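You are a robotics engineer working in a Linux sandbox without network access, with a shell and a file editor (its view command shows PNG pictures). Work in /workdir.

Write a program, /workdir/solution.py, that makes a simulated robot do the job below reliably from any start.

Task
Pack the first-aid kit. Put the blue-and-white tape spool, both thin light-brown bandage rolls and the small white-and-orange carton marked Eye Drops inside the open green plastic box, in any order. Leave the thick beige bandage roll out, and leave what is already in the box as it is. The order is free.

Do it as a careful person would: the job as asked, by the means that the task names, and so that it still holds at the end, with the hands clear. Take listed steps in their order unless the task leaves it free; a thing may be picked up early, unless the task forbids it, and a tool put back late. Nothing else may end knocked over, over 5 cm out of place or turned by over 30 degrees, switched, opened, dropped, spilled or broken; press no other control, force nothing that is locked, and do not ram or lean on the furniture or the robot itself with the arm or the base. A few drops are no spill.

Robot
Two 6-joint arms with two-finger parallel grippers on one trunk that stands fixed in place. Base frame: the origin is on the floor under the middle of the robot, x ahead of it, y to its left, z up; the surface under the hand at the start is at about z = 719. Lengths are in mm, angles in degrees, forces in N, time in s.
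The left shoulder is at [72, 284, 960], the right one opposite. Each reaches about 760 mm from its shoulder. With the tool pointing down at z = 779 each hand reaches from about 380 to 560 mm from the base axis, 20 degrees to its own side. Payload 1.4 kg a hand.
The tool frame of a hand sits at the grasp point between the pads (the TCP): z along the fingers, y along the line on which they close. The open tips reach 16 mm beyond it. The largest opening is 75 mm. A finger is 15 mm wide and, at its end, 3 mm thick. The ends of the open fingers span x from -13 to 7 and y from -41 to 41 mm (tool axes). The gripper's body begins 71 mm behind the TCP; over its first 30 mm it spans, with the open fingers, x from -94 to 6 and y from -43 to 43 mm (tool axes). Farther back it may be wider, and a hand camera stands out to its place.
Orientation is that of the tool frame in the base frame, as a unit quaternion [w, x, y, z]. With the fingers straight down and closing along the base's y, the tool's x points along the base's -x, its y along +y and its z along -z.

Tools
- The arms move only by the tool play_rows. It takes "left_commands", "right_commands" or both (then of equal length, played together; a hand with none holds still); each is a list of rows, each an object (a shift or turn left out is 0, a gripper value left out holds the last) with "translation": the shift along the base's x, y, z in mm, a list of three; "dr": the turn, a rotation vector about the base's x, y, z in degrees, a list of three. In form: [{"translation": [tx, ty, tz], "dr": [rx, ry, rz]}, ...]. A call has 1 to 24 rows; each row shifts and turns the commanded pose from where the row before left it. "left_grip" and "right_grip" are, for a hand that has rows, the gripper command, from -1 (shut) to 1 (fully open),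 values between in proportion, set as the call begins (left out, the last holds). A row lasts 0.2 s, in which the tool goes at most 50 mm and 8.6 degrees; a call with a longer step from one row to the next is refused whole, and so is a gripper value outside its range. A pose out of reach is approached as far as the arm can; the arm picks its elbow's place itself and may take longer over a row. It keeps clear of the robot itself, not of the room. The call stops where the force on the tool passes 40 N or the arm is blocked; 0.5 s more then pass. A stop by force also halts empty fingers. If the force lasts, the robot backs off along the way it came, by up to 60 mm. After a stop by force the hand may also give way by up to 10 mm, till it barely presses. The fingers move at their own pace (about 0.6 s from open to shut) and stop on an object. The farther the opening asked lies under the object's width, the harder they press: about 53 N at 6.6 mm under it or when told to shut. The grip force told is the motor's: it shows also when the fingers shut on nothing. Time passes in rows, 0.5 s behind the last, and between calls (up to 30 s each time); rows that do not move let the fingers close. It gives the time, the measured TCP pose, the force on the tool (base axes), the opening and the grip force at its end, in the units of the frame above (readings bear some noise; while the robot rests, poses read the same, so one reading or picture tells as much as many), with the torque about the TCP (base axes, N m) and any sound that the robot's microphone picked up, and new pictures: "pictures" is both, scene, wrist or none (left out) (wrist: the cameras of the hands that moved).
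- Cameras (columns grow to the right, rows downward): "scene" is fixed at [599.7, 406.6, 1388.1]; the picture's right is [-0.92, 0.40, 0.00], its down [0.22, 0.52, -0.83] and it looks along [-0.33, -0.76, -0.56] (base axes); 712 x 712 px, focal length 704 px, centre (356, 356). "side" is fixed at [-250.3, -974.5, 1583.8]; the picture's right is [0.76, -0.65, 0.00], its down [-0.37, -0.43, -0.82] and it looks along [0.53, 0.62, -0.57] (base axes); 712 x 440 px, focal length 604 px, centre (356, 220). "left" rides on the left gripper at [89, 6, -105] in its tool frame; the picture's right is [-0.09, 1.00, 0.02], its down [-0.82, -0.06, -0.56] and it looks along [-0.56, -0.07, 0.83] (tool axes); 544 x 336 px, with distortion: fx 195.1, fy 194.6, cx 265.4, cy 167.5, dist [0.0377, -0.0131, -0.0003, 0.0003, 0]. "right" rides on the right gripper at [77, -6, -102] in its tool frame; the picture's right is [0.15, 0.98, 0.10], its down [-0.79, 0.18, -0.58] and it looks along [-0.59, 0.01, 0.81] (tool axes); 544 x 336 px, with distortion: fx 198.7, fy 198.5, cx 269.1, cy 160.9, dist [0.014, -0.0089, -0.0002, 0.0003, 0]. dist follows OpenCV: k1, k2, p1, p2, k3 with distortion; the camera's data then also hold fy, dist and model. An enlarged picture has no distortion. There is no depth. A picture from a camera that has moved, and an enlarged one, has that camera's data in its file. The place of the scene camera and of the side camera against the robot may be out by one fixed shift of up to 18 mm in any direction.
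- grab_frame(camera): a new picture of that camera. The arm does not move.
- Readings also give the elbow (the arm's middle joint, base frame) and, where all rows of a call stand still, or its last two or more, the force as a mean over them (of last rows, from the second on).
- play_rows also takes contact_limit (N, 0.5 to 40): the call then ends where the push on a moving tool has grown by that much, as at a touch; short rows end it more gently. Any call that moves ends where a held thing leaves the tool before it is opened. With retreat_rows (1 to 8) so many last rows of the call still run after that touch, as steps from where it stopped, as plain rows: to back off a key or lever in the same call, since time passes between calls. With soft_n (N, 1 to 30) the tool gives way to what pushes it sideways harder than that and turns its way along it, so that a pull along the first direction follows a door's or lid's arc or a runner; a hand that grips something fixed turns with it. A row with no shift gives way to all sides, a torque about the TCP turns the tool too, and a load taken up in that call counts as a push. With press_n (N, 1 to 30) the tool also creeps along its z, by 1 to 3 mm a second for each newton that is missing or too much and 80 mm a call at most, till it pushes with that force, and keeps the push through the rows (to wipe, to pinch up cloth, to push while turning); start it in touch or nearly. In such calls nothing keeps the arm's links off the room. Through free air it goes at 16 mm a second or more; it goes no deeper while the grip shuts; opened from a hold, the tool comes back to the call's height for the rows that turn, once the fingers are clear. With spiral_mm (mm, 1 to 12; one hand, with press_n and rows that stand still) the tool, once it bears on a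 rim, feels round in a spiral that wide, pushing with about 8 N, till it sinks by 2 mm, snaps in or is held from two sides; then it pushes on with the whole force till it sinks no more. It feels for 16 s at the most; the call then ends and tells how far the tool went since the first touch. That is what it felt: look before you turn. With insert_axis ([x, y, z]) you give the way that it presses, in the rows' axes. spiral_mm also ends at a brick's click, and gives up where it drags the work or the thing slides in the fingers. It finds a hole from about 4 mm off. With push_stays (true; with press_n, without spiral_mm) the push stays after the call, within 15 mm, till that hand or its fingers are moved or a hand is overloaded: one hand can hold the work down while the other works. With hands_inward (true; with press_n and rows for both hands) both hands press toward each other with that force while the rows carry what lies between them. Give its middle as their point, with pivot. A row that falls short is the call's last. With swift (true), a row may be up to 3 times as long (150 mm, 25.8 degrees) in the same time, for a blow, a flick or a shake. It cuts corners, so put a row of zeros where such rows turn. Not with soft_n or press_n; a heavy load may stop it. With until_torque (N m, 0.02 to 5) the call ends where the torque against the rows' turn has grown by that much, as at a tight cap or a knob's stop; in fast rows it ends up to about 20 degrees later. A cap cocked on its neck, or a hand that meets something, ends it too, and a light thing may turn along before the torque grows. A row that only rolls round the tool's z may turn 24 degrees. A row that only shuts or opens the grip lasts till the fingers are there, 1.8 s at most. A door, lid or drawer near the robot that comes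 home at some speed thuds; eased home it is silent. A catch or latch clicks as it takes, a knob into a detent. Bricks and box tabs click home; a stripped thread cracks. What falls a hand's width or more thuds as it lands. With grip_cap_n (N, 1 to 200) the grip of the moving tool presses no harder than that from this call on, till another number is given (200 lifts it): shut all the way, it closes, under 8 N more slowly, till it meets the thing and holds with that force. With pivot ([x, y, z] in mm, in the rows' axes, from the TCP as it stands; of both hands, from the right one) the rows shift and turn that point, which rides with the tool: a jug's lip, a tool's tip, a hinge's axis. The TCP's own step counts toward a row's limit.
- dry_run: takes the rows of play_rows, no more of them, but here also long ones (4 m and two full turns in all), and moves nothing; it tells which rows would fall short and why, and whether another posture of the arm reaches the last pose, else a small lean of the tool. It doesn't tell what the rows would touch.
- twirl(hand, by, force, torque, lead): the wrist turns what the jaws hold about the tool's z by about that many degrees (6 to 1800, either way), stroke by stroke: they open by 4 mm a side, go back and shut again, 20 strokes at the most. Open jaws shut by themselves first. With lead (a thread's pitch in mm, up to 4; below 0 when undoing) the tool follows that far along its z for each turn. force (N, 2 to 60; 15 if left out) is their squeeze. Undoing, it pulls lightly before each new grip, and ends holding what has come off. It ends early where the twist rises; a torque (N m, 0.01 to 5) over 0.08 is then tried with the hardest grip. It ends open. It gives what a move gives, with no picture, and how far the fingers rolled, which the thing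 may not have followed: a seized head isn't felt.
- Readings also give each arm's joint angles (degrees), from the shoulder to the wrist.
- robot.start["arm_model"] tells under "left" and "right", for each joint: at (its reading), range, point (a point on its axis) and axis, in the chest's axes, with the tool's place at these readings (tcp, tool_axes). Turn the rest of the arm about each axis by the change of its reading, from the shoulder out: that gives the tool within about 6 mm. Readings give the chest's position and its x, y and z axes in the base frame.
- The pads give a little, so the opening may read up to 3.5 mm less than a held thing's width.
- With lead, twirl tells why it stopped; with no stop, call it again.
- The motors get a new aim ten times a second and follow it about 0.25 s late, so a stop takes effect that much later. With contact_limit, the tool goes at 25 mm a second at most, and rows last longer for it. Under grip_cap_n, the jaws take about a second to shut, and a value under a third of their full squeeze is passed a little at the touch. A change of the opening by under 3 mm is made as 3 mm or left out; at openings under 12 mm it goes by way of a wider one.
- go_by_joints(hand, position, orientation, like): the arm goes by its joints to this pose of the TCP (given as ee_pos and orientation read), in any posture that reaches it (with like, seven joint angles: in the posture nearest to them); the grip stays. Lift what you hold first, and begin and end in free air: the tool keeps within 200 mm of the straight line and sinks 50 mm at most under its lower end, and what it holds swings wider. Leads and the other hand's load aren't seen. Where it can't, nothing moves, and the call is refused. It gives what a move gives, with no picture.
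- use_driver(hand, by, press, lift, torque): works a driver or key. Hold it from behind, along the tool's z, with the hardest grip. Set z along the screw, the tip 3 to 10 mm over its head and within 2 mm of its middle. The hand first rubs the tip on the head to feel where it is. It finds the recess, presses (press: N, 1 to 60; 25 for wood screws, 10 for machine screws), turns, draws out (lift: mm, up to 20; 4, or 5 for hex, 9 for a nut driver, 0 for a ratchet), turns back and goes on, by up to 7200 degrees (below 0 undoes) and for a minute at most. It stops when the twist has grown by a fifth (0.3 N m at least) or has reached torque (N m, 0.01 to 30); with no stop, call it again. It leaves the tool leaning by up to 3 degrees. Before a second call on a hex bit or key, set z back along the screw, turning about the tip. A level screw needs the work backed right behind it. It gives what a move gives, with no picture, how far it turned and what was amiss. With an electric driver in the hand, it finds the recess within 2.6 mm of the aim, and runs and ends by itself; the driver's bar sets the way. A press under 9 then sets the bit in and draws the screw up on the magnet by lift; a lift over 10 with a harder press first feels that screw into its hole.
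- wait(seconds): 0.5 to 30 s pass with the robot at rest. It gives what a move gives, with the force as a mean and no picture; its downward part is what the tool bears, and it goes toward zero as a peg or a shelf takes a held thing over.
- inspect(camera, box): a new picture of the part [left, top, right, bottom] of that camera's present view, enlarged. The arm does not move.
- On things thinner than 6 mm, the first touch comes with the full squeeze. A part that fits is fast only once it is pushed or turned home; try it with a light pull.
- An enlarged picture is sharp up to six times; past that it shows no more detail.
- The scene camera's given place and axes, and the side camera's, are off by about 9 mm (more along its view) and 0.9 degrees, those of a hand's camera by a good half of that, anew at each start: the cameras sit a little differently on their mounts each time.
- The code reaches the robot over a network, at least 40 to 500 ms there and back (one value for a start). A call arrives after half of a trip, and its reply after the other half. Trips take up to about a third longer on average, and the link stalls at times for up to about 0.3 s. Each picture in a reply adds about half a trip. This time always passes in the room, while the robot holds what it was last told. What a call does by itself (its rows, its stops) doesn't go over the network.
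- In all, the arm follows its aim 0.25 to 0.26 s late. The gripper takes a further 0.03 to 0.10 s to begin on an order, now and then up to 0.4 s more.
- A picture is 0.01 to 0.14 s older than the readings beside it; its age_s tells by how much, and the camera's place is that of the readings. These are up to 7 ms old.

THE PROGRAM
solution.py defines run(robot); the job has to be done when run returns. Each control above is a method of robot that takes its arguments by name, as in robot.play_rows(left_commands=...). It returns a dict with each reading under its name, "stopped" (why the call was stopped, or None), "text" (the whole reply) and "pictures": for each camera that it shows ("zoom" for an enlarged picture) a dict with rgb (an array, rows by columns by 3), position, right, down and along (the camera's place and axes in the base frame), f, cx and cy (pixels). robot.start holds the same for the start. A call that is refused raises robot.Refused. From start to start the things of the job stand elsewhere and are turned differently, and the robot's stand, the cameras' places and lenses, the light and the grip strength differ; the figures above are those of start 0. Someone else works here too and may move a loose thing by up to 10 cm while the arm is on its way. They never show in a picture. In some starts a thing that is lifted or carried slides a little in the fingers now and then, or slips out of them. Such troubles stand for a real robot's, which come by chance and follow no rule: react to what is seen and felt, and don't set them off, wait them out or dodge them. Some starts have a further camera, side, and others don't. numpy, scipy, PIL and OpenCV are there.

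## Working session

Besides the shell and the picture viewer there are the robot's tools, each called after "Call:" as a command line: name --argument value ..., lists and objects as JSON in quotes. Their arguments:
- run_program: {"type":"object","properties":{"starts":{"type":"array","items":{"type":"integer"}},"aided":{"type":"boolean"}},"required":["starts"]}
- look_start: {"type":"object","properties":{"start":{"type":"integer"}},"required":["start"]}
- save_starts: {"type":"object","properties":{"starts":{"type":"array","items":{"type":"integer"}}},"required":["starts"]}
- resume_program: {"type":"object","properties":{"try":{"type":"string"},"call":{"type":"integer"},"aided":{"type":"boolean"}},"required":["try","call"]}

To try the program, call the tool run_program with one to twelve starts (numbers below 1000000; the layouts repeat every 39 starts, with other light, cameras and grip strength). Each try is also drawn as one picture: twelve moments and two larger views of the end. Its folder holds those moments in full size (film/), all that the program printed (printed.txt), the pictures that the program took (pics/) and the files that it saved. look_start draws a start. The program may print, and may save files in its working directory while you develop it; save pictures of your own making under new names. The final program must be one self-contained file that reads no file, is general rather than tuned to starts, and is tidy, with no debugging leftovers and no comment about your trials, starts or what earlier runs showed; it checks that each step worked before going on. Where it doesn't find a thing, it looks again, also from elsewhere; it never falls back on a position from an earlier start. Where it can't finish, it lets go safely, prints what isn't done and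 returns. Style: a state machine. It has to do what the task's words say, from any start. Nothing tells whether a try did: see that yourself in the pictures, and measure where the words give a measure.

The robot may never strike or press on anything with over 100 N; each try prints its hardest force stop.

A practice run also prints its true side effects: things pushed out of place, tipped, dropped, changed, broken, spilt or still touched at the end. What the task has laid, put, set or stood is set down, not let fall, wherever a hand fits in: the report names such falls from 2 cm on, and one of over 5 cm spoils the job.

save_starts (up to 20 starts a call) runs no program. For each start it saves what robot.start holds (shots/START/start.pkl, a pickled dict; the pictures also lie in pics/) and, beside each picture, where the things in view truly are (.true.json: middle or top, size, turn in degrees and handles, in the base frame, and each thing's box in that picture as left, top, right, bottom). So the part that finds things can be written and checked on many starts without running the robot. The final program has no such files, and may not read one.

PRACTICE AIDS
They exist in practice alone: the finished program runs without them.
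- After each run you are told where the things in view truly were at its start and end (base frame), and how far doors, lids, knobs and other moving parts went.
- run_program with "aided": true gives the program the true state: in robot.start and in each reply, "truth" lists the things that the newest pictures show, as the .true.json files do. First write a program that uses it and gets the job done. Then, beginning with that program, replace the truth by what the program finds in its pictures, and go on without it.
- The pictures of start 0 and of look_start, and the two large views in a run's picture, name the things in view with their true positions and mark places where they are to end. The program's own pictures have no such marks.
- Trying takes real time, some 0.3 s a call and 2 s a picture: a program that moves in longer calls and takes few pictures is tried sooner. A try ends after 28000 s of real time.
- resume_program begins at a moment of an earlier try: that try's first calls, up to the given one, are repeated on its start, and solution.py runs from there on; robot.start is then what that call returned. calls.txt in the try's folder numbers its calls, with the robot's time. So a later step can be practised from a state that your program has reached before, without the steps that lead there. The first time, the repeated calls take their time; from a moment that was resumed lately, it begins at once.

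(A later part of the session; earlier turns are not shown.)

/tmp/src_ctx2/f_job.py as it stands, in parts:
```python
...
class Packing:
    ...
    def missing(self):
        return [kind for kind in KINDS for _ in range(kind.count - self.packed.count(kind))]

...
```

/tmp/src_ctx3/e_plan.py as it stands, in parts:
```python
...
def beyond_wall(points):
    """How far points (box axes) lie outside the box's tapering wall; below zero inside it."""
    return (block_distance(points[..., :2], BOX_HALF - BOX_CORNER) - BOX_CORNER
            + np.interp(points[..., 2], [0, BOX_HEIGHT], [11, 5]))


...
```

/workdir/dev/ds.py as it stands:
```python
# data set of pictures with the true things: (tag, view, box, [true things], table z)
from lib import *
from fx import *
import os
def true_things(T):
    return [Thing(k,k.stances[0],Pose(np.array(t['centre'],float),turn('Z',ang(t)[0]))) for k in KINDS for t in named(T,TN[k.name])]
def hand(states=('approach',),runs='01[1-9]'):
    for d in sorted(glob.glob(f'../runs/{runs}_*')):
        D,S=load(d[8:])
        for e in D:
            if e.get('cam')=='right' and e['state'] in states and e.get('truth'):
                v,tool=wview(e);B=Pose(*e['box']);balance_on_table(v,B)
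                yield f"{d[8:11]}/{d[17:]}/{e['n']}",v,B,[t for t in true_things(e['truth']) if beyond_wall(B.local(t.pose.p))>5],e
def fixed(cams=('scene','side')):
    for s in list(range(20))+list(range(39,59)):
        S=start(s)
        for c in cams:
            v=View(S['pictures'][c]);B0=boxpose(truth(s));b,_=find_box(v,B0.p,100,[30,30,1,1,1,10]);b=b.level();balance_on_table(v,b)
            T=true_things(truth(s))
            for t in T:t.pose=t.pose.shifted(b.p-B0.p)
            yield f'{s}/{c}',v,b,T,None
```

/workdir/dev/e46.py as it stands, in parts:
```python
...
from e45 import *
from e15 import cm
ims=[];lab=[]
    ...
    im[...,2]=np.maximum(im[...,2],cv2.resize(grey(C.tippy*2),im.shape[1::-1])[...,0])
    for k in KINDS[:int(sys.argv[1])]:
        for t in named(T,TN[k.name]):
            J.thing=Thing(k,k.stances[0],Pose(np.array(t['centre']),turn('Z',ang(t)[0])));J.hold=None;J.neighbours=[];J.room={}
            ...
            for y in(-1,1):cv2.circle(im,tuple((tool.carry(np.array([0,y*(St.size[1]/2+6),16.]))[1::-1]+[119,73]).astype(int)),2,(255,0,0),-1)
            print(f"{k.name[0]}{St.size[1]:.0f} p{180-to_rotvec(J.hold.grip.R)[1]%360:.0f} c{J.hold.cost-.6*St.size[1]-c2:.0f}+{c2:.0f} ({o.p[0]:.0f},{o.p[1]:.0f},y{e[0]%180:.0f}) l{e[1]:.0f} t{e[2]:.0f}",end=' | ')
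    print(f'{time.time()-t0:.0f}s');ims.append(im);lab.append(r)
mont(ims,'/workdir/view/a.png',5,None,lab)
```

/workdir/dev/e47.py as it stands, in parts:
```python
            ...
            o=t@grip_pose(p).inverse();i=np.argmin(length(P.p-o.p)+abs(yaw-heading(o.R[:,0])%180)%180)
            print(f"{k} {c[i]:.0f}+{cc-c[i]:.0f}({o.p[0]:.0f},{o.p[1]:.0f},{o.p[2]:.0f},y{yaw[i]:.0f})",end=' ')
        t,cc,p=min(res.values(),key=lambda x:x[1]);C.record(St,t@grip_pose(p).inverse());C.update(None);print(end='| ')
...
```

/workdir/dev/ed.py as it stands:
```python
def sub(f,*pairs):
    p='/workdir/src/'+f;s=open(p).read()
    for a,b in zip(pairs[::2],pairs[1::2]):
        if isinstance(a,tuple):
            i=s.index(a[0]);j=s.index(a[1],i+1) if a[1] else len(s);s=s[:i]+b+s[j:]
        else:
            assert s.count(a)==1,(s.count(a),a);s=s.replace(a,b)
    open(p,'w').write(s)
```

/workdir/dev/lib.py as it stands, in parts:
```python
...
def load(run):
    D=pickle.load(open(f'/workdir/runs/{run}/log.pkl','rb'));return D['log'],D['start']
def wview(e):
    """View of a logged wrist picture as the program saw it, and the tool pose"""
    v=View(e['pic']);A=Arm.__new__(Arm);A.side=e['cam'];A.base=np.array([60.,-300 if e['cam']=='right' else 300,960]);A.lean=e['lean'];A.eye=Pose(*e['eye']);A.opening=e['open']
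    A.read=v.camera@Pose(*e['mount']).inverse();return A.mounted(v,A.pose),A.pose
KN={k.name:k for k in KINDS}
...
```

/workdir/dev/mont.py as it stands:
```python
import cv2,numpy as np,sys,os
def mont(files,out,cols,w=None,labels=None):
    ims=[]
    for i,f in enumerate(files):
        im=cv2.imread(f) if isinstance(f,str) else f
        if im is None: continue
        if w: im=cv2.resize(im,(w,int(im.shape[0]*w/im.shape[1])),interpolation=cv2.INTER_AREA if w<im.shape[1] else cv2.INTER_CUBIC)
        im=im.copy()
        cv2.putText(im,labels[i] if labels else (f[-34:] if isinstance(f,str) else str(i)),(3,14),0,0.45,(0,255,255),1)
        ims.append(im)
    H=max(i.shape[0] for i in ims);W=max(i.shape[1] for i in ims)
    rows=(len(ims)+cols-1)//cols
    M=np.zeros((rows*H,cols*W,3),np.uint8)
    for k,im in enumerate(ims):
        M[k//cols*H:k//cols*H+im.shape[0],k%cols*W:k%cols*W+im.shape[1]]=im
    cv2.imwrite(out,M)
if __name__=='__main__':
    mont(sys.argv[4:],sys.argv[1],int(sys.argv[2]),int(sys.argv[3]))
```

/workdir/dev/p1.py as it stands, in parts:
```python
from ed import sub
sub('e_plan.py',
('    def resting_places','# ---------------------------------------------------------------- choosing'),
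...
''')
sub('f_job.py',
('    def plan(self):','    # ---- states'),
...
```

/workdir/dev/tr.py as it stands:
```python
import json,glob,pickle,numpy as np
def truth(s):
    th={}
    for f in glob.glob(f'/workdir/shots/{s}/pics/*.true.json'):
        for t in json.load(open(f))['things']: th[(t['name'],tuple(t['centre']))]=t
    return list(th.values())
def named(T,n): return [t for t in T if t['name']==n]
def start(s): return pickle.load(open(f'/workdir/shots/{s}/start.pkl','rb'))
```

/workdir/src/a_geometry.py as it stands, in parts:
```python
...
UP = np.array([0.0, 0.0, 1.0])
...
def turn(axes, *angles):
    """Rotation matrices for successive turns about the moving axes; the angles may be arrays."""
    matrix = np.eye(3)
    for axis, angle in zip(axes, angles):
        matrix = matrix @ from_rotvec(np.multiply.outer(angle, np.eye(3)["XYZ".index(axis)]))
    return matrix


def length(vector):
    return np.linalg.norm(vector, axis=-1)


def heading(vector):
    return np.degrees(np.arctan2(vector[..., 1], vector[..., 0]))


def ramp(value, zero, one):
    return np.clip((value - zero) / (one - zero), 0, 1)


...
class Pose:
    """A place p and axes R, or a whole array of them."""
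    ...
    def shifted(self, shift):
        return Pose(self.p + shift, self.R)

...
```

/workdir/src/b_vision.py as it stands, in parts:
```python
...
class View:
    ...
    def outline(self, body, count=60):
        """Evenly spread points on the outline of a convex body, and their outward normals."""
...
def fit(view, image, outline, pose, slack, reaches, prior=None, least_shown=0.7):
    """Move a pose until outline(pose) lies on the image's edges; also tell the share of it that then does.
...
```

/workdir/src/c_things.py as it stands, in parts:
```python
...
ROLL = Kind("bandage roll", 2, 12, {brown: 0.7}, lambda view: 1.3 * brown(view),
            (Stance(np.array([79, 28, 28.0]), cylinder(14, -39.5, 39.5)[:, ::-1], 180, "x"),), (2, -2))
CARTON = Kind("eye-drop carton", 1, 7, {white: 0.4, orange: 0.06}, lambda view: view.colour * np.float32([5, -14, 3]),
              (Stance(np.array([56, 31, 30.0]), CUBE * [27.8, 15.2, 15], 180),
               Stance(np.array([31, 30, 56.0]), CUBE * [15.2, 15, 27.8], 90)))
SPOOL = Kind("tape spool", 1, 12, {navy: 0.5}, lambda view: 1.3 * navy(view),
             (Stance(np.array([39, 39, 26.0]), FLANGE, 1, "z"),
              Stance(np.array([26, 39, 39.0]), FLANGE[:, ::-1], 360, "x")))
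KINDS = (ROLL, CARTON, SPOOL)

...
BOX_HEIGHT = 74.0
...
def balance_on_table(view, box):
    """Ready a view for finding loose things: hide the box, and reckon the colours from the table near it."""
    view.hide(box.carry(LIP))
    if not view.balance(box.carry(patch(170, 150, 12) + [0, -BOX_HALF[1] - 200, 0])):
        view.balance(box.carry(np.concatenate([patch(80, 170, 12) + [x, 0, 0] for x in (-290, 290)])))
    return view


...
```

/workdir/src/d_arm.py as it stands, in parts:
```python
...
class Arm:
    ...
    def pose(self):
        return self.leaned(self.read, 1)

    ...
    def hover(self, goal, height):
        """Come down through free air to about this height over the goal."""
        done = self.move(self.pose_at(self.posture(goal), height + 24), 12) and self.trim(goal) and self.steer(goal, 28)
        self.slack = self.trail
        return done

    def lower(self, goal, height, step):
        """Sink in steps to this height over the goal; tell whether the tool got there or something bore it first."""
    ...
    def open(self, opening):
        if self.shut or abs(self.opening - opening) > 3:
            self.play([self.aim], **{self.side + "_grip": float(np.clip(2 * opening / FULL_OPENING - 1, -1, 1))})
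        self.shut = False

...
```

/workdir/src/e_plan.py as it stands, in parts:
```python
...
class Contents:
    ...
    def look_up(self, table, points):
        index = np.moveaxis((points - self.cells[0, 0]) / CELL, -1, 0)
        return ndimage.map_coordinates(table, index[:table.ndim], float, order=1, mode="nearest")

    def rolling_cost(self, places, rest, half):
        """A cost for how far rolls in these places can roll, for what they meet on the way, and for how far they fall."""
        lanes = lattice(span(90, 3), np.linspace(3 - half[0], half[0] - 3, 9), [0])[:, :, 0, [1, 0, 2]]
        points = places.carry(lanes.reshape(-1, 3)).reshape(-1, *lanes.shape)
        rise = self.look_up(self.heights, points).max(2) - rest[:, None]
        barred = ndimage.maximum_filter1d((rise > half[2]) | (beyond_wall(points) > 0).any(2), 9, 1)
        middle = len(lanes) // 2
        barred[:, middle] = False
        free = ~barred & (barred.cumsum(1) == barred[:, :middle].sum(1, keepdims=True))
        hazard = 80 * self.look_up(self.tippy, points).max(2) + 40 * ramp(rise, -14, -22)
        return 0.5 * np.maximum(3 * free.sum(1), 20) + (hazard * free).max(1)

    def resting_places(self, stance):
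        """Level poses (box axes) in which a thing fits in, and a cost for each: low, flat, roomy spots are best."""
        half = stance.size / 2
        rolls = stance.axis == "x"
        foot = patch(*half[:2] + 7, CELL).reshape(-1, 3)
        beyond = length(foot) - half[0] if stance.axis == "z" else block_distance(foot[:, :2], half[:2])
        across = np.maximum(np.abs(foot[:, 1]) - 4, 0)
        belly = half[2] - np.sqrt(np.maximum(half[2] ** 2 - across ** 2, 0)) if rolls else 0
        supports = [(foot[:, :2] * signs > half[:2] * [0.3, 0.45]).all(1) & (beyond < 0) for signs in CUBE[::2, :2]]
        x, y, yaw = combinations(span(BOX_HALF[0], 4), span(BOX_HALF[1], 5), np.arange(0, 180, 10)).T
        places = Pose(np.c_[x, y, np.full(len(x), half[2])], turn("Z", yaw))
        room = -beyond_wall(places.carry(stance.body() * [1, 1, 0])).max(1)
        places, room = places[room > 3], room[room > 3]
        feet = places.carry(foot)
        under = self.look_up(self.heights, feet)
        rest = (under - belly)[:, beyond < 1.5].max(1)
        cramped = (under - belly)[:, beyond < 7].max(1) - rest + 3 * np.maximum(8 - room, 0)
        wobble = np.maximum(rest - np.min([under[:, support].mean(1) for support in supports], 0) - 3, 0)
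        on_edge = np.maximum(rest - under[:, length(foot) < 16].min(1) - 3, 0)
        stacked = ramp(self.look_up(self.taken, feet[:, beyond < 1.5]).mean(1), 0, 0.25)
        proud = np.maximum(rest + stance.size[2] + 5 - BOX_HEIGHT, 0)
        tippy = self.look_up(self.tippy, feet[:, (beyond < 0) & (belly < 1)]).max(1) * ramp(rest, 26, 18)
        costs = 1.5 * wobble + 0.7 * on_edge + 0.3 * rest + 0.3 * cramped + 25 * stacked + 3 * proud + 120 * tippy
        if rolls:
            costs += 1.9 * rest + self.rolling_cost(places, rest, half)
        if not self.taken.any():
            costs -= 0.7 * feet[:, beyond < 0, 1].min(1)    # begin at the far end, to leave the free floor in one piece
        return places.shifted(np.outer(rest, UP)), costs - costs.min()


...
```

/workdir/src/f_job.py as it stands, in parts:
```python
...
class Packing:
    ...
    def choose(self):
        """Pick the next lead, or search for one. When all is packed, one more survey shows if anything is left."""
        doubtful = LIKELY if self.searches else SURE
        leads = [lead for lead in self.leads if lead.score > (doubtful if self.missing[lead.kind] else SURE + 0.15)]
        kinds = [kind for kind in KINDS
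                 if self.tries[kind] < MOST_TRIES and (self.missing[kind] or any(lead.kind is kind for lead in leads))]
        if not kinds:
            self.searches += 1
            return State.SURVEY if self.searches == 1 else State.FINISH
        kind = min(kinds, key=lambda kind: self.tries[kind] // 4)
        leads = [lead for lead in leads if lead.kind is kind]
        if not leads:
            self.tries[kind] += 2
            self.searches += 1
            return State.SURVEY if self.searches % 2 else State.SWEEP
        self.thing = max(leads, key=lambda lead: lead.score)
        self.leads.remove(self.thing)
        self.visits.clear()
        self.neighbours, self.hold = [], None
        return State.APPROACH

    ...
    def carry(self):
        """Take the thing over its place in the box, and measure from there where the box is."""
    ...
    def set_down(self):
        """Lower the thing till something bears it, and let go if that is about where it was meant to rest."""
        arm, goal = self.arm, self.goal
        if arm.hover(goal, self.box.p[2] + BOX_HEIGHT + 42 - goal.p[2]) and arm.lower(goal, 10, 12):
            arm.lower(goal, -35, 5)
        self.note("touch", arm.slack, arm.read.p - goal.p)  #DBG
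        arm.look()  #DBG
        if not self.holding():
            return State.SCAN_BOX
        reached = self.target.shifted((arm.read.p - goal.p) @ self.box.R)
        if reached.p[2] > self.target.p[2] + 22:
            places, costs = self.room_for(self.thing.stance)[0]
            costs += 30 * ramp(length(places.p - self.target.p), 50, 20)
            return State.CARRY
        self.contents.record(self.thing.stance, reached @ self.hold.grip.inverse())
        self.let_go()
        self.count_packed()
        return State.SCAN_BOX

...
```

View /workdir/view/a.png

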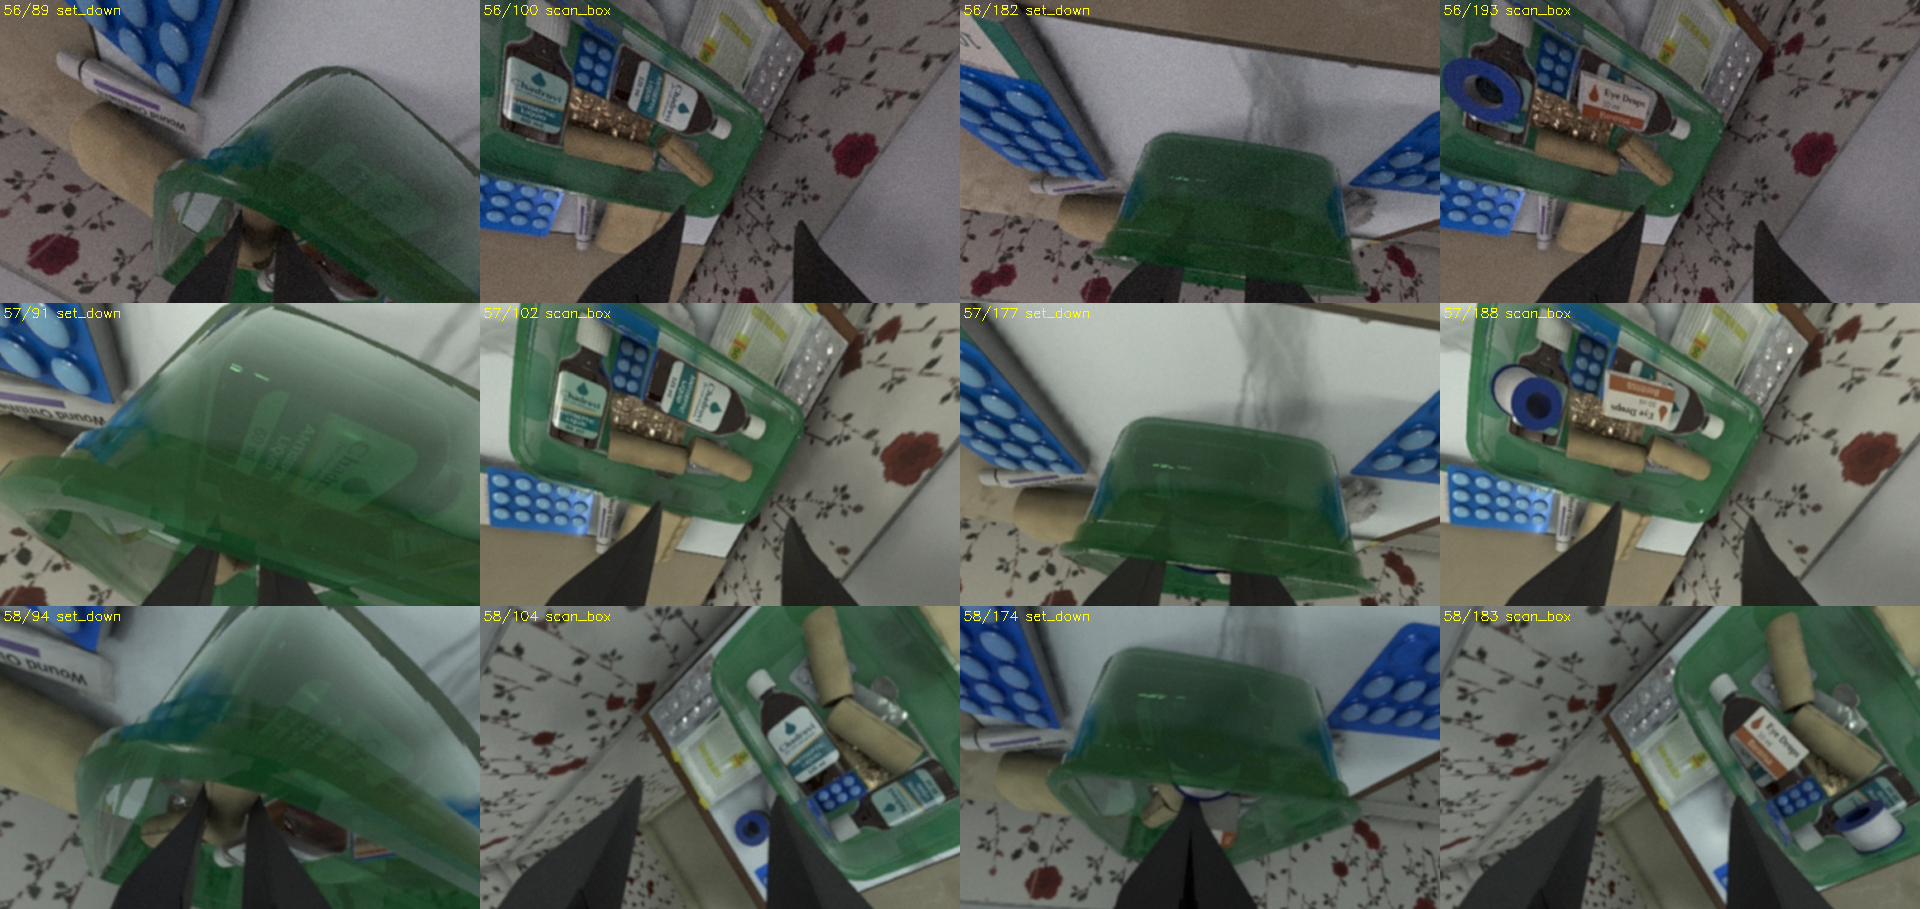

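```bash
cd /workdir/runs; for s in 57 58; do awk '/== grasp tape/{p=1} /== scan_box tape/{p=0} p' 016_start$s/log.txt | grep -v cpu | tr -s ' ' | cut -c1-200; done
```

```text
== grasp tape spool
 153 r t=306.7 n=1 p=[ 707.3 -293.7 789.2] lag=[-0.4 -0.9 -6.1] F=[-4.7 -0.9 0.3] o=55.5 g=0.1 right_grip=0.47 
 154 r t=307.9 n=3 p=[ 709.5 -297.1 787.3] lag=[-2.6 2.5 -4.2] F=[3.0 0.7 0.5] o=55.5 g=0.0 
 155 r t=309.4 n=4 p=[ 711.5 -300.0 784.8] lag=[-2.7 1.0 -0.6] F=[-8.0 0.3 2.2] o=55.5 g=0.0 
 156 r t=310.8 n=4 p=[ 709.9 -300.5 773.8] lag=[-0.2 -0.2 1.5] F=[1.4 1.3 0.5] o=55.5 g=0.1 
 157 r t=312.3 n=4 p=[ 708.4 -300.3 761.5] lag=[0.6 0.1 4.2] F=[-3.0 0.8 0.2] o=55.5 g=0.1 
 158 r t=313.7 n=4 p=[ 710.0 -298.8 753.9] lag=[-1.1 -0.4 2.7] F=[-0.1 0.5 -0.1] o=55.5 g=0.0 
 159 r t=315.0 n=3 p=[ 709.1 -299.8 751.0] lag=[ 1.3 1.5 -2.5] F=[1.5 0.3 0.2] o=55.5 g=0.1 
 160 r t=316.2 n=3 p=[ 711.6 -297.5 746.9] lag=[-1.4 -1.2 -3.3] F=[-16.4 -1.4 3.8] o=55.5 g=0.1 
 # at grasp [ 1.0 1.7 -1.1]
 161 r t=319.3 n=6 p=[ 714.8 -296.9 747.7] lag=[-4.0 -1.3 -6.4] F=[ 2.7 -0.2 0.9] o=37.5 g=14.1 grip_cap_n=12.00 right_grip=-1.00 
== carry tape spool
 # set down 16.68 [ 8.0 -75.0 43.0] [90.0 0.0 12.0] [156.0 20.0 37.0 428.0]
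 162 r t=323.0 n=14 p=[ 693.0 -298.4 862.2] lag=[ 17.8 0.2 -120.9] F=[-9.0 0.3 -2.8] o=37.5 g=13.9 
 163 r t=326.5 n=13 p=[ 564.2 -391.4 867.5] lag=[131.4 92.4 7.8] F=[ 5.4 -0.2 -1.2] o=37.5 g=13.8 
 164 picture right
 # refit 0.86 [ 3.6 -1.1 -0.5] [-0.2 -0.5 0.3]
== set_down tape spool
 165 r t=328.4 n=5 p=[ 538.4 -387.7 862.0] lag=[24.6 -5.4 13.3] F=[ 4.0 0.0 -1.5] o=37.5 g=13.3 
 166 r t=329.6 n=3 p=[ 540.4 -388.2 863.0] lag=[-0.9 0.4 6.3] F=[ 5.1 -0.7 -1.0] o=37.5 g=12.9 
 167 r t=331.7 n=7 p=[ 551.7 -389.8 847.3] lag=[-9.0 1.6 23.3] F=[-1.3 0.2 1.3] o=37.5 g=13.7 
 168 r t=333.3 n=5 p=[ 549.0 -389.9 832.9] lag=[3.3 0.9 9.9] F=[-5.0 -0.7 1.9] o=37.5 g=13.6 
 169 r t=335.0 n=5 p=[ 551.7 -390.0 820.8] lag=[-0.3 1.6 8.6] F=[-7.9 -0.5 0.7] o=37.5 g=13.8 
 170 r t=336.6 n=5 p=[ 556.5 -390.7 812.0] lag=[-1.8 2.7 5.4] F=[-4.9 0.2 1.8] o=37.5 g=13.3 
 171 r t=338.3 n=5 p=[ 560.7 -391.3 801.6] lag=[-2.8 3.6 3.8] F=[-2.5 0.1 1.1] o=37.5 g=11.7 
 172 r t=339.7 n=4 p=[ 561.6 -390.7 789.8] lag=[-2.4 3.6 3.2] F=[ 0.8 -1.2 1.1] o=37.2 g=12.5 
 173 r t=341.0 n=3 p=[ 561.2 -391.0 786.3] lag=[-2.4 4.8 -4.1] F=[-1.7 0.0 0.5] o=37.2 g=12.1 
 174 r t=342.2 n=3 p=[ 561.5 -390.5 780.7] lag=[-4.2 4.7 -4.2] F=[-3.9 -0.3 1.5] o=37.2 g=11.8 
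 175 r t=343.5 n=3 p=[ 561.7 -390.4 780.1] lag=[-4.2 5.1 -8.7] F=[-1.8 0.2 6.0] o=37.2 g=12.0 
 176 r t=345.1 n=3 p=[ 563.1 -391.6 779.0] lag=[ -5.9 6.4 -12.9] F=[-10.2 -0.6 5.7] o=37.2 g=11.1 
 # touch 7.02 [ 2.5 -1.4 0.1]
 177 picture right
 178 r t=346.6 n=3 p=[ 562.9 -391.1 780.1] lag=[ -5.2 5.9 -19.0] F=[ 0.7 -0.9 0.7] o=36.9 g=10.3 
 179 r t=347.6 n=1 p=[ 561.3 -390.1 778.9] lag=[-4.7 5.0 -6.7] F=[ 0.8 -0.2 1.3] o=48.9 g=0.0 right_grip=0.31 
== grasp tape spool
 155 r t=329.4 n=1 p=[ 659.5 -358.6 765.5] lag=[-3.0 -2.4 0.2] F=[-7.0 -0.4 0.1] o=54.1 g=0.1 right_grip=0.47 
 156 r t=331.0 n=4 p=[ 653.7 -364.3 764.1] lag=[2.8 3.3 1.6] F=[-6.1 0.4 1.4] o=54.1 g=0.1 
 157 r t=332.5 n=3 p=[ 655.8 -367.8 769.4] lag=[-4.8 -0.5 -4.6] F=[-14.3 0.3 2.0] o=54.1 g=0.1 
 158 r t=334.1 n=4 p=[ 652.4 -367.9 759.5] lag=[-2.3 -3.2 5.7] F=[2.1 0.8 1.2] o=54.1 g=0.1 
 159 r t=335.6 n=4 p=[ 652.7 -369.1 753.8] lag=[-3.8 -2.1 2.3] F=[3.8 1.0 0.4] o=54.1 g=0.0 
 160 r t=337.2 n=4 p=[ 654.4 -368.1 742.5] lag=[-4.9 -3.0 4.9] F=[-7.4 0.5 1.6] o=54.1 g=0.1 
 161 r t=338.8 n=4 p=[ 654.1 -368.2 736.0] lag=[-4.1 -1.9 2.4] F=[-2.6 0.8 0.4] o=54.1 g=0.0 
 162 r t=340.4 n=4 p=[ 654.8 -368.5 731.8] lag=[-4.7 -1.4 -2.5] F=[1.2 1.2 2.4] o=54.1 g=0.1 
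 163 r t=341.8 n=3 p=[ 654.8 -368.5 731.5] lag=[ -4.7 -1.1 -10.8] F=[-8.2 0.0 4.6] o=54.1 g=0.0 
 # at grasp [ 0.7 -0.7 6.1]
 164 r t=345.0 n=6 p=[ 658.9 -368.7 730.9] lag=[ -9.1 -0.8 -15.3] F=[4.6 0.3 2.5] o=35.2 g=11.1 grip_cap_n=12.00 right_grip=-1.00 
== carry tape spool
 # set down 15.6 [ 4.0 -80.0 43.0] [90.0 0.0 12.0] [160.0 20.0 38.0 402.0]
 165 r t=348.6 n=14 p=[ 637.1 -369.0 842.5] lag=[ 12.7 -0.5 -126.9] F=[-3.2 0.1 -2.4] o=34.2 g=10.0 
 166 r t=351.2 n=9 p=[ 517.3 -409.7 847.7] lag=[119.2 40.3 6.2] F=[ 5.5 -0.2 -0.9] o=34.2 g=10.7 
 167 picture right
 # refit 0.97 [10.2 1.2 -4.1] [-0.3 -0.2 0.4]
== set_down tape spool
 168 r t=353.3 n=4 p=[ 503.3 -405.1 842.2] lag=[12.3 -7.6 11.7] F=[ 8.2 -2.3 -1.2] o=34.2 g=10.6 
 169 r t=355.5 n=7 p=[ 514.3 -404.7 825.3] lag=[-11.9 0.7 22.6] F=[0.7 0.8 1.2] o=34.2 g=10.1 
 170 r t=357.3 n=5 p=[ 513.4 -404.7 810.8] lag=[-1.9 -0.1 9.2] F=[-4.2 0.0 1.2] o=34.2 g=10.8 
 171 r t=359.1 n=5 p=[ 515.9 -406.5 800.3] lag=[-5.3 0.9 7.0] F=[-0.3 0.2 2.0] o=34.2 g=11.0 
 172 r t=360.8 n=5 p=[ 515.2 -407.4 791.3] lag=[-3.1 0.6 3.8] F=[0.4 0.8 2.6] o=34.2 g=10.2 
 173 r t=364.1 n=5 p=[ 521.3 -409.5 775.9] lag=[-8.7 2.9 6.8] F=[ 5.1 -1.4 -0.9] o=0.0 g=34.3 STOP stopped in row 5 (right hand): the held thing left the tool; the commanded pose is now the measured o
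 # touch 4.89 [ 0.6 -2.5 21.7]
 174 picture right
```

```bash
cd /workdir/dev; python pe.py -q 013 014; echo; python pe.py -q 015 016; for r in 013 014 015 016; do for d in ../runs/${r}_*; do awk '/== grasp tape/{p=1} /== carry/{p=0} p&&/at grasp/{g=$0} p&&/grip_cap/{sub(/.*at grasp/,"",g); match($0,/o=[0-9.]+/); printf "%s%s ", substr($0,RSTART+2,RLENGTH-2), g}' $d/log.txt | tr -s ' '; done; echo; done
cat > e50.py <<'E'
# position estimates of the things (approach, aim with several slacks) against the truth, in the arm's plane's axes
from lib import *
from fx import *
from ds import true_things
for pat in sys.argv[1:]:
  A={k:[] for k in 'bet'}
  for d in sorted(glob.glob(f'../runs/{pat}_*')):
    D,S=load(d[8:])
    for e in D:
        if e.get('cam') and e['state']=='aim' and e.get('truth'):
            v,tool=wview(e);K=KN[e['kind']];B=Pose(*e['box']);balance_on_table(v,B);o=Pose(*e['thing'])
            c=[t for t in true_things(e['truth']) if t.kind is K and length(t.pose.p-o.p)<35]
            if not c: continue
            st=[s for s in (K.stances[0],K.stances[0].turned) if np.allclose(s.size,e['stance'])][0]
            Z=turn('Z',-heading(o.p-v.camera.p));image=np.dstack([K.contrast(v)]+[v.light*g for g in K.shading])
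            r=[Z@(o.p-c[0].pose.p)]
            for sl in (1.5,4,10):
                p,s=fit(v,image,lambda at:v.outline(at.carry(st.marked)),o,[sl,max(sl,3),sl,1,1,2],(7,5,3,3));r.append(Z@(p.p-c[0].pose.p))
            A[K.name[0]].append(r)
  for k,x in A.items():
    x=np.array(x);print(pat,k,len(x),*[f'{x[:,i].mean(0)}±{x[:,i].std(0)}' for i in range(4)])
E
python e50.py '01[34]' '01[56]'
```

```text
b 29 median [ 2.1 -2.3 -2.0  4.0 -0.4  1.8] mad [ 4.5  4.0  3.0  2.1  0.5  3.8]
e 15 median [ 2.4 -2.4  0.0  4.3 -0.0  1.9] mad [ 4.5  2.5  1.5  1.7  0.7  3.3]
t 14 median [-3.2 -1.3 -2.0  4.3 -0.2 -1.5] mad [ 6.5  1.4  1.5  2.1  0.7  3.3]

b 36 median [ 0.2 -1.4 -2.0  3.2 -0.5 -0.1] mad [ 6.0  4.4  3.0  1.7  0.6  6.1]
e 18 median [-0.4 -0.7  0.0  4.4  0.5  3.2] mad [ 3.1  1.2  0.8  0.8  0.6  1.4]
t 18 median [-5.1  2.1 -2.0  3.9 -0.7 -2.8] mad [ 6.6  4.0  0.0  2.5  0.9  3.5]
37.7 [ 2.0 0.2 -0.3] 37.4 [ 0.7 -0.4 0.6] 38.6 [ 2.5 0.6 -0.2] 40.7 [ 0.6 -0.9 -0.2] 37.4 [ 0.1 0.9 -1.7] 38.4 [-1.0 0.4 -1.3] 37.9 [-1.5 0.5 -0.2] 
38.4 [ 0.1 0.3 -0.9] 38.3 [0.1 0.9 0.5] 37.7 [-1.8 0.1 -1.8] 38.1 [ 0.2 0.9 -0.7] 40.0 [-1.0 -0.8 1.0] 38.6 [ 0.1 -0.3 0.7] 38.4 [-0.2 -0.7 -1.4] 
38.0 [-2.1 -0.9 -0.5] 38.1 [ 2.9 0.0 -0.2] 38.2 [-0.7 -0.4 0.4] 39.1 [ 0.7 0.1 -0.1] 37.8 [-5.3 0.2 -2.3] 38.5 [ 0.5 -1.0 -0.8] 38.2 [ 1.3 0.9 -0.2] 38.7 [ 0.6 0.2 -4.1] 
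38.0 [0.7 0.2 0.2] 38.2 [ 0.7 -0.1 -0.0] 38.4 [-0.7 0.6 -0.5] 39.1 [ 0.7 -0.4 -0.9] 37.5 [ 1.0 1.7 -1.1] 35.2 [ 0.7 -0.7 6.1] 38.2 [-2.6 -0.5 0.3] 37.9 [ 0.8 -0.4 0.5] 37.5 [-0.5 -0.8 -3.1] 38.1 [ 2.1 0.1 -0.7] 
01[34] b 32 [ 5.4  4.0  3.8]±[ 7.2  5.2  5.9] [ 4.8  3.2  3.5]±[ 7.4  4.0  5.5] [ 3.7  3.2  3.5]±[ 7.4  3.9  5.4] [ 3.5  3.2  3.8]±[ 7.7  3.9  5.9]
01[34] e 15 [ 0.9  3.1  3.7]±[ 6.4  4.6  3.9] [ 0.1  2.3  3.0]±[ 5.1  3.9  3.7] [-0.4  2.3  3.1]±[ 4.7  3.8  3.6] [-0.7  2.3  3.3]±[ 4.5  3.8  3.7]
01[34] t 35 [ 7.3  7.1  3.1]±[ 4.1  4.6  4.4] [ 7.0  6.7  2.5]±[ 3.6  3.9  3.4] [ 7.3  6.7  2.3]±[ 3.6  3.9  3.3] [ 7.4  6.7  2.3]±[ 3.6  3.9  3.5]
01[56] b 38 [ 3.4  3.9  4.5]±[ 7.1  4.5  6.8] [ 2.9  3.2  4.0]±[ 6.9  3.7  6.3] [ 3.1  3.2  3.1]±[ 6.6  3.7  5.7] [ 3.2  3.2  2.7]±[ 6.7  3.6  6.2]
01[56] e 18 [ 1.7  2.2  3.8]±[ 4.7  5.6  3.8] [ 1.5  1.4  3.4]±[ 4.8  4.0  3.7] [ 1.7  1.4  3.1]±[ 4.8  4.0  4.0] [ 2.0  1.3  1.7]±[ 5.3  4.3  8.4]
01[56] t 19 [ 3.9  4.4  2.0]±[ 4.0  3.1  4.6] [ 6.3  1.7  3.4]±[ 3.7  4.0  5.9] [ 7.4  2.3  3.2]±[ 3.5  4.9  5.3] [ 8.5  2.3  2.7]±[ 4.3  4.9  4.9]
```

```bash
cd /workdir/dev; python - <<'E'
from ed import sub
sub('c_things.py','KINDS = (ROLL, CARTON, SPOOL)','KINDS = (CARTON, ROLL, SPOOL)')
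sub('f_job.py','''        kind = min(kinds, key=lambda kind: self.tries[kind] // 4)
''','''        # The carton goes in between the rolls, so that it takes up the floor over which the second one could roll.
        kind = min(kinds, key=lambda kind: (self.tries[kind] // 4, -self.missing[kind]))
''')
sub('e_plan.py','0.3 * rest + 0.3 * cramped','1.2 * rest + 0.3 * cramped','costs += 1.9 * rest + self.rolling_cost','costs += self.rolling_cost')
s=open('e46.py').read()
s=s.replace('''    for k in KINDS[:int(sys.argv[1])]:
        for t in named(T,TN[k.name]):''','''    for k,i in [(ROLL,-1),(CARTON,0),(ROLL,0),(SPOOL,0)][:int(sys.argv[1])]:
        for t in named(T,TN[k.name])[i:][:1]:''').replace("'/workdir/view/a.png',5,None","'/workdir/view/'+os.environ.get('O','a')+'.png',6,None").replace('from e15 import cm','import os').replace("({o.p[0]:.0f},{o.p[1]:.0f},y","({o.p[0]:.0f},{o.p[1]:.0f},{o.p[2]:.0f},y")
open('e46.py','w').write(s)
E
cat > e46.sh <<'E'
O=b python e46.py 4 '015_*' '013_start2' > /tmp/a.txt & O=c python e46.py 4 '016_start[57]*' '014_start15' > /tmp/b.txt; wait; cat /tmp/a.txt /tmp/b.txt | sed 's/ l-\?0 / /g; s/ t-\?0 / /g; s/01._start//'
python -c "
import cv2,numpy as np;cv2.imwrite('../view/a.png',np.vstack([cv2.imread('../view/b.png'),cv2.imread('../view/c.png')]))"
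E
bash e46.sh
```

```text
44: b28 p40 c7+6 (24,60,23,y70) | e31 p25 c4+7 (12,-30,24,y90) | b28 p40 c4+0 (-28,60,47,y110) | t39 p45 c6+1 (-32,-10,46,y170) | 9s
45: b28 p40 c7+1 (24,60,20,y70) | e31 p30 c4+10 (-28,10,48,y100) | b28 p25 c5+16 (16,-45,27,y0) l10 | t39 p48 c9+22 (-0,-80,43,y90) t18 | 8s
47: b28 p35 c8+34 (16,65,27,y130) l-20 | e31 p25 c4+0 (12,-30,27,y90) | b28 p40 c4+13 (-28,60,50,y110) l10 | t39 p45 c18+12 (-36,-5,49,y160) l6 | 9s
48: b28 p40 c7+9 (24,60,20,y70) | e56 p30 c5+2 (12,-20,24,y0) | b28 p15 c5+2 (16,-75,44,y160) l10 | t39 p45 c28+0 (-32,15,46,y170) | 9s
49: b28 p40 c7+20 (16,65,17,y90) | e31 p35 c5+13 (12,-30,24,y90) | b28 p15 c5+11 (16,-80,44,y170) l10 | t39 p48 c23+2 (-32,-5,46,y170) t6 | 8s
50: b28 p35 c7+2 (24,60,23,y70) | e31 p30 c5+13 (-28,-5,48,y100) | b28 p10 c5+1 (12,-75,44,y160) l10 | t39 p38 c9+3 (16,-10,25,y0) t6 | 11s
51: b28 p45 c7+4 (24,60,23,y70) | e31 p35 c6+13 (12,-30,24,y90) | b28 p45 c4+0 (-28,60,47,y110) | t39 p48 c13+6 (-36,-5,46,y160) | 8s
52: b28 p40 c8+19 (12,65,21,y90) | e56 p30 c4+0 (12,-15,24,y0) | b28 p42 c5+1 (-28,60,47,y110) | t39 p48 c61+4 (-32,-10,46,y170) t6 | 10s
2: b28 p30 c7+1 (28,60,20,y70) l-10 | e31 p-28 c8+50 (24,-35,22,y160) t-12 | b28 p-20 c5+12 (12,-70,44,y150) t-12 | t39 p15 c4+12 (-32,-5,46,y10) | 10s
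51: b28 p45 c7+18 (24,60,26,y70) | e31 p20 c5+13 (16,-30,24,y90) | b28 p45 c4+0 (-28,60,47,y110) | t39 p48 c13+0 (-32,-10,46,y160) | 8s
53: b28 p40 c8+2 (24,60,20,y70) | e31 p30 c4+6 (-28,5,48,y100) | b28 p30 c4+4 (20,-25,36,y110) l-10 | t39 p45 c22+21 (-4,-80,43,y90) t18 | 8s
55: b28 p40 c7+7 (24,60,23,y70) | e31 p10 c5+1 (4,-40,24,y20) | b28 p40 c4+0 (-28,55,47,y110) | t39 p45 c24+19 (-40,-10,46,y10) t12 | 9s
56: b28 p40 c7+28 (20,60,20,y70) l10 | e31 p25 c8+7 (16,-30,24,y90) | b28 p45 c5+0 (-28,60,47,y110) | t39 p48 c32+5 (-36,-5,46,y160) | 8s
57: b28 p40 c7+18 (28,60,23,y70) | e56 p30 c4+0 (12,-20,24,y0) | b28 p15 c5+2 (16,-75,44,y160) l10 | t39 p42 c12+0 (-32,-0,46,y160) | 10s
58: b28 p40 c6+5 (24,60,22,y60) | e31 p25 c4+11 (-28,10,48,y100) | b28 p30 c4+9 (28,-20,25,y110) l-20 | t39 p40 c23+12 (4,-80,43,y90) t12 | 11s
78: b28 p42 c7+2 (24,60,20,y70) | e31 p0 c4+12 (16,-30,26,y100) | b28 p15 c4+12 (4,-80,41,y170) l10 | t39 p27 c5+0 (-32,30,46,y0) | 9s
79: b28 p35 c8+4 (24,60,20,y70) | e56 p0 c22+8 (16,-20,21,y0) t-12 | b28 p40 c4+0 (-28,60,47,y110) | t39 p45 c9+9 (-36,-5,46,y160) | 10s
15: b28 p40 c8+39 (20,60,20,y70) l10 | e31 p35 c4+10 (12,-30,24,y90) | b28 p25 c4+16 (16,-80,41,y170) l10 | tape spool NO GRASP | 14s
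```

View /workdir/view/a.png

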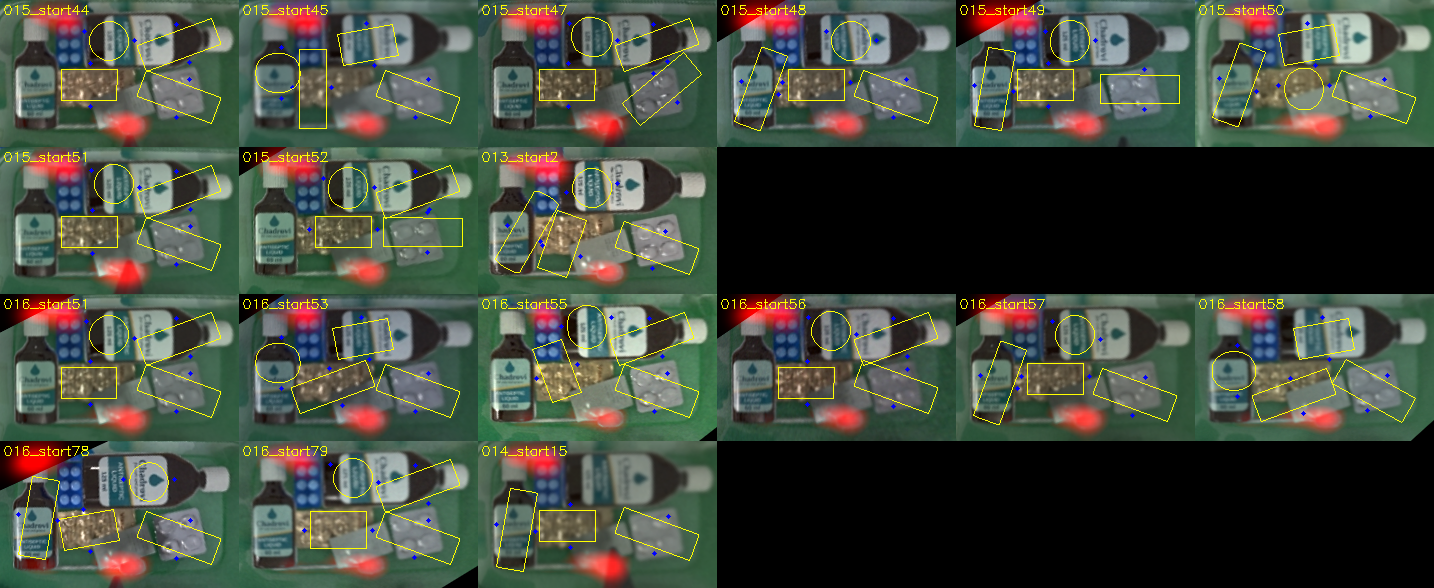

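```bash
cd /workdir/dev; python - <<'E'
from ed import sub
sub('e_plan.py','''        barred = ndimage.maximum_filter1d((rise > half[2]) | (beyond_wall(points) > 0).any(2), 9, 1)
''','''        chocked = self.look_up(self.laid, points).max(2) > rest[:, None]
        barred = ndimage.maximum_filter1d((rise > half[2]) | chocked | (beyond_wall(points) > 0).any(2), 9, 1)
''',
'''        costs = 1.5 * wobble + 0.7 * on_edge + 1.2 * rest + 0.3 * cramped + 25 * stacked + 3 * proud + 120 * tippy
        if rolls:
            costs += self.rolling_cost(places, rest, half)
''','''        raised = ramp(rest, 12, 24)
        costs = ((1.5 + 3 * raised) * wobble + 0.7 * on_edge + 0.3 * rest + 60 * raised + 0.3 * cramped + 25 * stacked
                 + 3 * proud + 120 * tippy)
        if rolls:
            costs += self.rolling_cost(places, rest, half)
''')
E
bash e46.sh
```

```text
44: b28 p40 c7+3 (24,60,23,y70) | e31 p25 c4+7 (12,-30,24,y90) | b28 p30 c4+0 (-28,20,47,y100) | t39 p38 c11+9 (4,-80,43,y90) t12 | 9s
45: b28 p40 c7+1 (24,60,20,y70) | e31 p40 c4+13 (12,-30,27,y90) | b28 p30 c4+1 (-28,15,47,y100) | t39 p48 c10+20 (12,-40,55,y0) | 8s
47: b28 p40 c8+36 (24,60,22,y60) l10 | e31 p25 c4+0 (12,-30,27,y90) | b28 p35 c5+3 (-28,15,50,y100) | t39 p45 c19+19 (4,-80,43,y90) t18 | 10s
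48: b28 p40 c7+8 (24,60,20,y70) | e56 p30 c4+2 (12,-20,24,y0) | b28 p30 c5+1 (-28,15,47,y100) l10 | t39 p45 c32+18 (0,-80,43,y90) t12 | 10s
49: b28 p35 c7+22 (16,65,21,y130) l-20 | e31 p35 c5+13 (12,-30,24,y90) | b28 p30 c5+2 (-32,15,50,y100) l10 | t39 p48 c24+21 (12,-35,52,y90) | 9s
50: b28 p35 c7+2 (24,60,23,y70) | e31 p15 c5+15 (20,-15,27,y100) l-6 | b28 p20 c4+3 (-32,15,50,y80) l10 | t39 p38 c10+11 (4,-80,43,y90) t12 | 11s
51: b28 p45 c7+2 (24,60,23,y70) | e31 p35 c6+13 (12,-30,24,y90) | b28 p35 c4+0 (-28,15,47,y100) | t39 p48 c12+21 (12,-40,52,y90) | 8s
52: b28 p42 c7+16 (20,60,23,y70) l10 | e56 p30 c4+1 (12,-20,24,y0) | b28 p30 c4+2 (-28,15,47,y100) l10 | t39 p48 c65+22 (8,-80,43,y90) t18 | 10s
2: b28 p30 c7+1 (28,60,20,y70) l-10 | e31 p-28 c8+51 (24,-35,22,y160) t-12 | b28 p42 c34+10 (-32,15,47,y100) l10 t12 | t39 p10 c5+55 (4,-80,43,y100) | 10s
51: b28 p45 c7+10 (24,60,26,y70) | e31 p20 c5+13 (16,-30,24,y90) | b28 p35 c4+2 (-28,15,50,y110) | t39 p48 c15+24 (4,-80,43,y90) t18 | 8s
53: b28 p40 c8+2 (24,60,20,y70) | e31 p10 c4+9 (24,-35,27,y150) | b28 p30 c4+0 (-28,10,47,y100) | t39 p45 c22+20 (4,-80,43,y90) t18 | 9s
55: b28 p40 c7+3 (24,60,23,y70) | e31 p10 c5+1 (4,-40,24,y20) | b28 p30 c4+3 (-28,20,47,y100) | t39 p42 c24+47 (12,-80,43,y90) t18 | 10s
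56: b28 p40 c7+28 (20,60,20,y70) l10 | e31 p25 c8+7 (16,-30,24,y90) | b28 p30 c4+6 (-28,15,50,y100) l10 | t39 p45 c40+15 (4,-80,43,y90) t12 | 9s
57: b28 p40 c7+18 (28,60,23,y70) | e56 p30 c4+0 (12,-20,24,y0) | b28 p30 c5+2 (-32,15,50,y100) l10 | t39 p42 c13+17 (4,-80,43,y90) t12 | 11s
58: b28 p40 c6+3 (24,60,22,y60) | e31 p20 c4+12 (20,-15,24,y90) l-6 | b28 p25 c4+3 (-28,15,47,y100) | t39 p40 c23+24 (4,-80,43,y90) t12 | 10s
78: b28 p42 c7+1 (24,60,20,y70) | e31 p0 c5+10 (16,-30,26,y100) | b28 p15 c4+2 (-32,15,47,y100) l10 | t39 p25 c5+8 (8,-80,40,y90) t6 | 9s
79: b28 p35 c8+4 (24,60,20,y70) | e56 p0 c22+8 (16,-20,21,y0) t-12 | b28 p30 c4+1 (-28,15,47,y100) | t39 p42 c14+42 (4,-80,43,y90) t12 | 10s
15: b28 p40 c8+36 (20,60,20,y70) l10 | e31 p35 c4+10 (12,-30,24,y90) | b28 p40 c5+11 (-28,5,47,y80) l10 | tape spool NO GRASP | 14s
```

View /workdir/view/a.png

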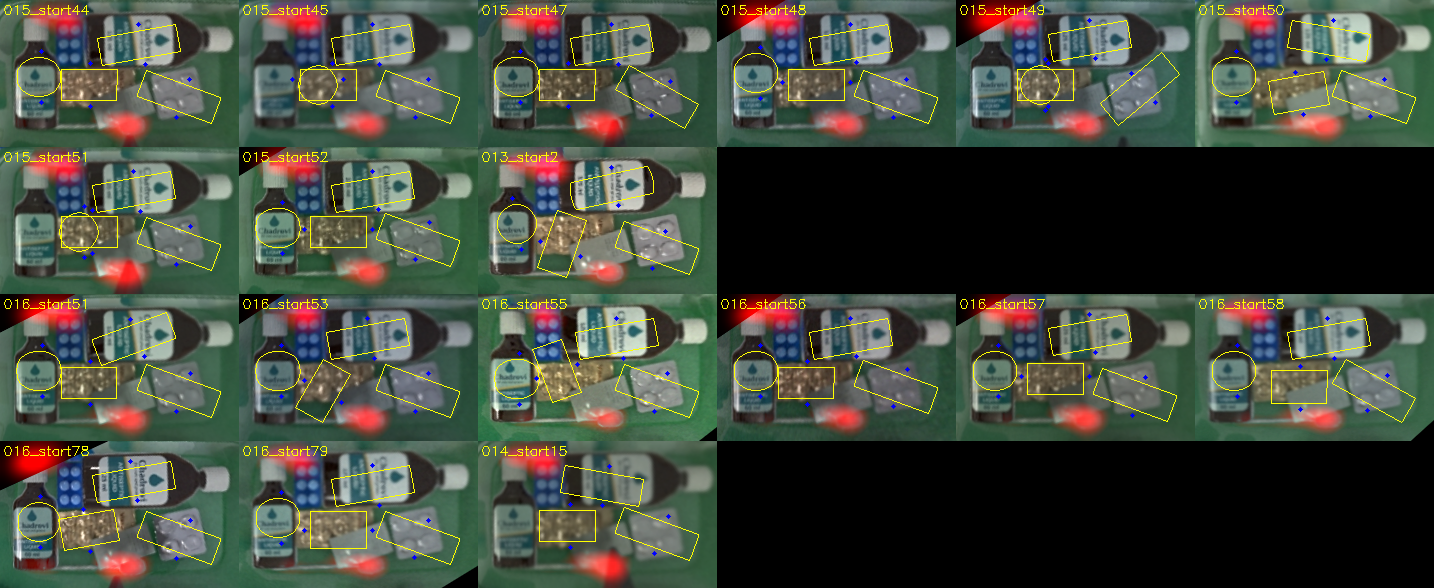

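```bash
cd /workdir/dev; python - <<'E'
from ed import sub
sub('e_plan.py','25 * stacked','50 * stacked')
sub('f_job.py','''        if arm.hover(goal, self.box.p[2] + BOX_HEIGHT + 42 - goal.p[2]) and arm.lower(goal, 10, 12):
''','''        entry = goal.shifted((self.box.p - goal.p) * [0.06, 0.06, 1] + (BOX_HEIGHT + 12) * UP)    # just inside the rim
        if arm.hover(entry, 30) and arm.lower(entry, 3, 12) and arm.lower(goal, 10, 12):
''')
E
cd ..; dev/build.sh debug
```

```text
1478 lines
```

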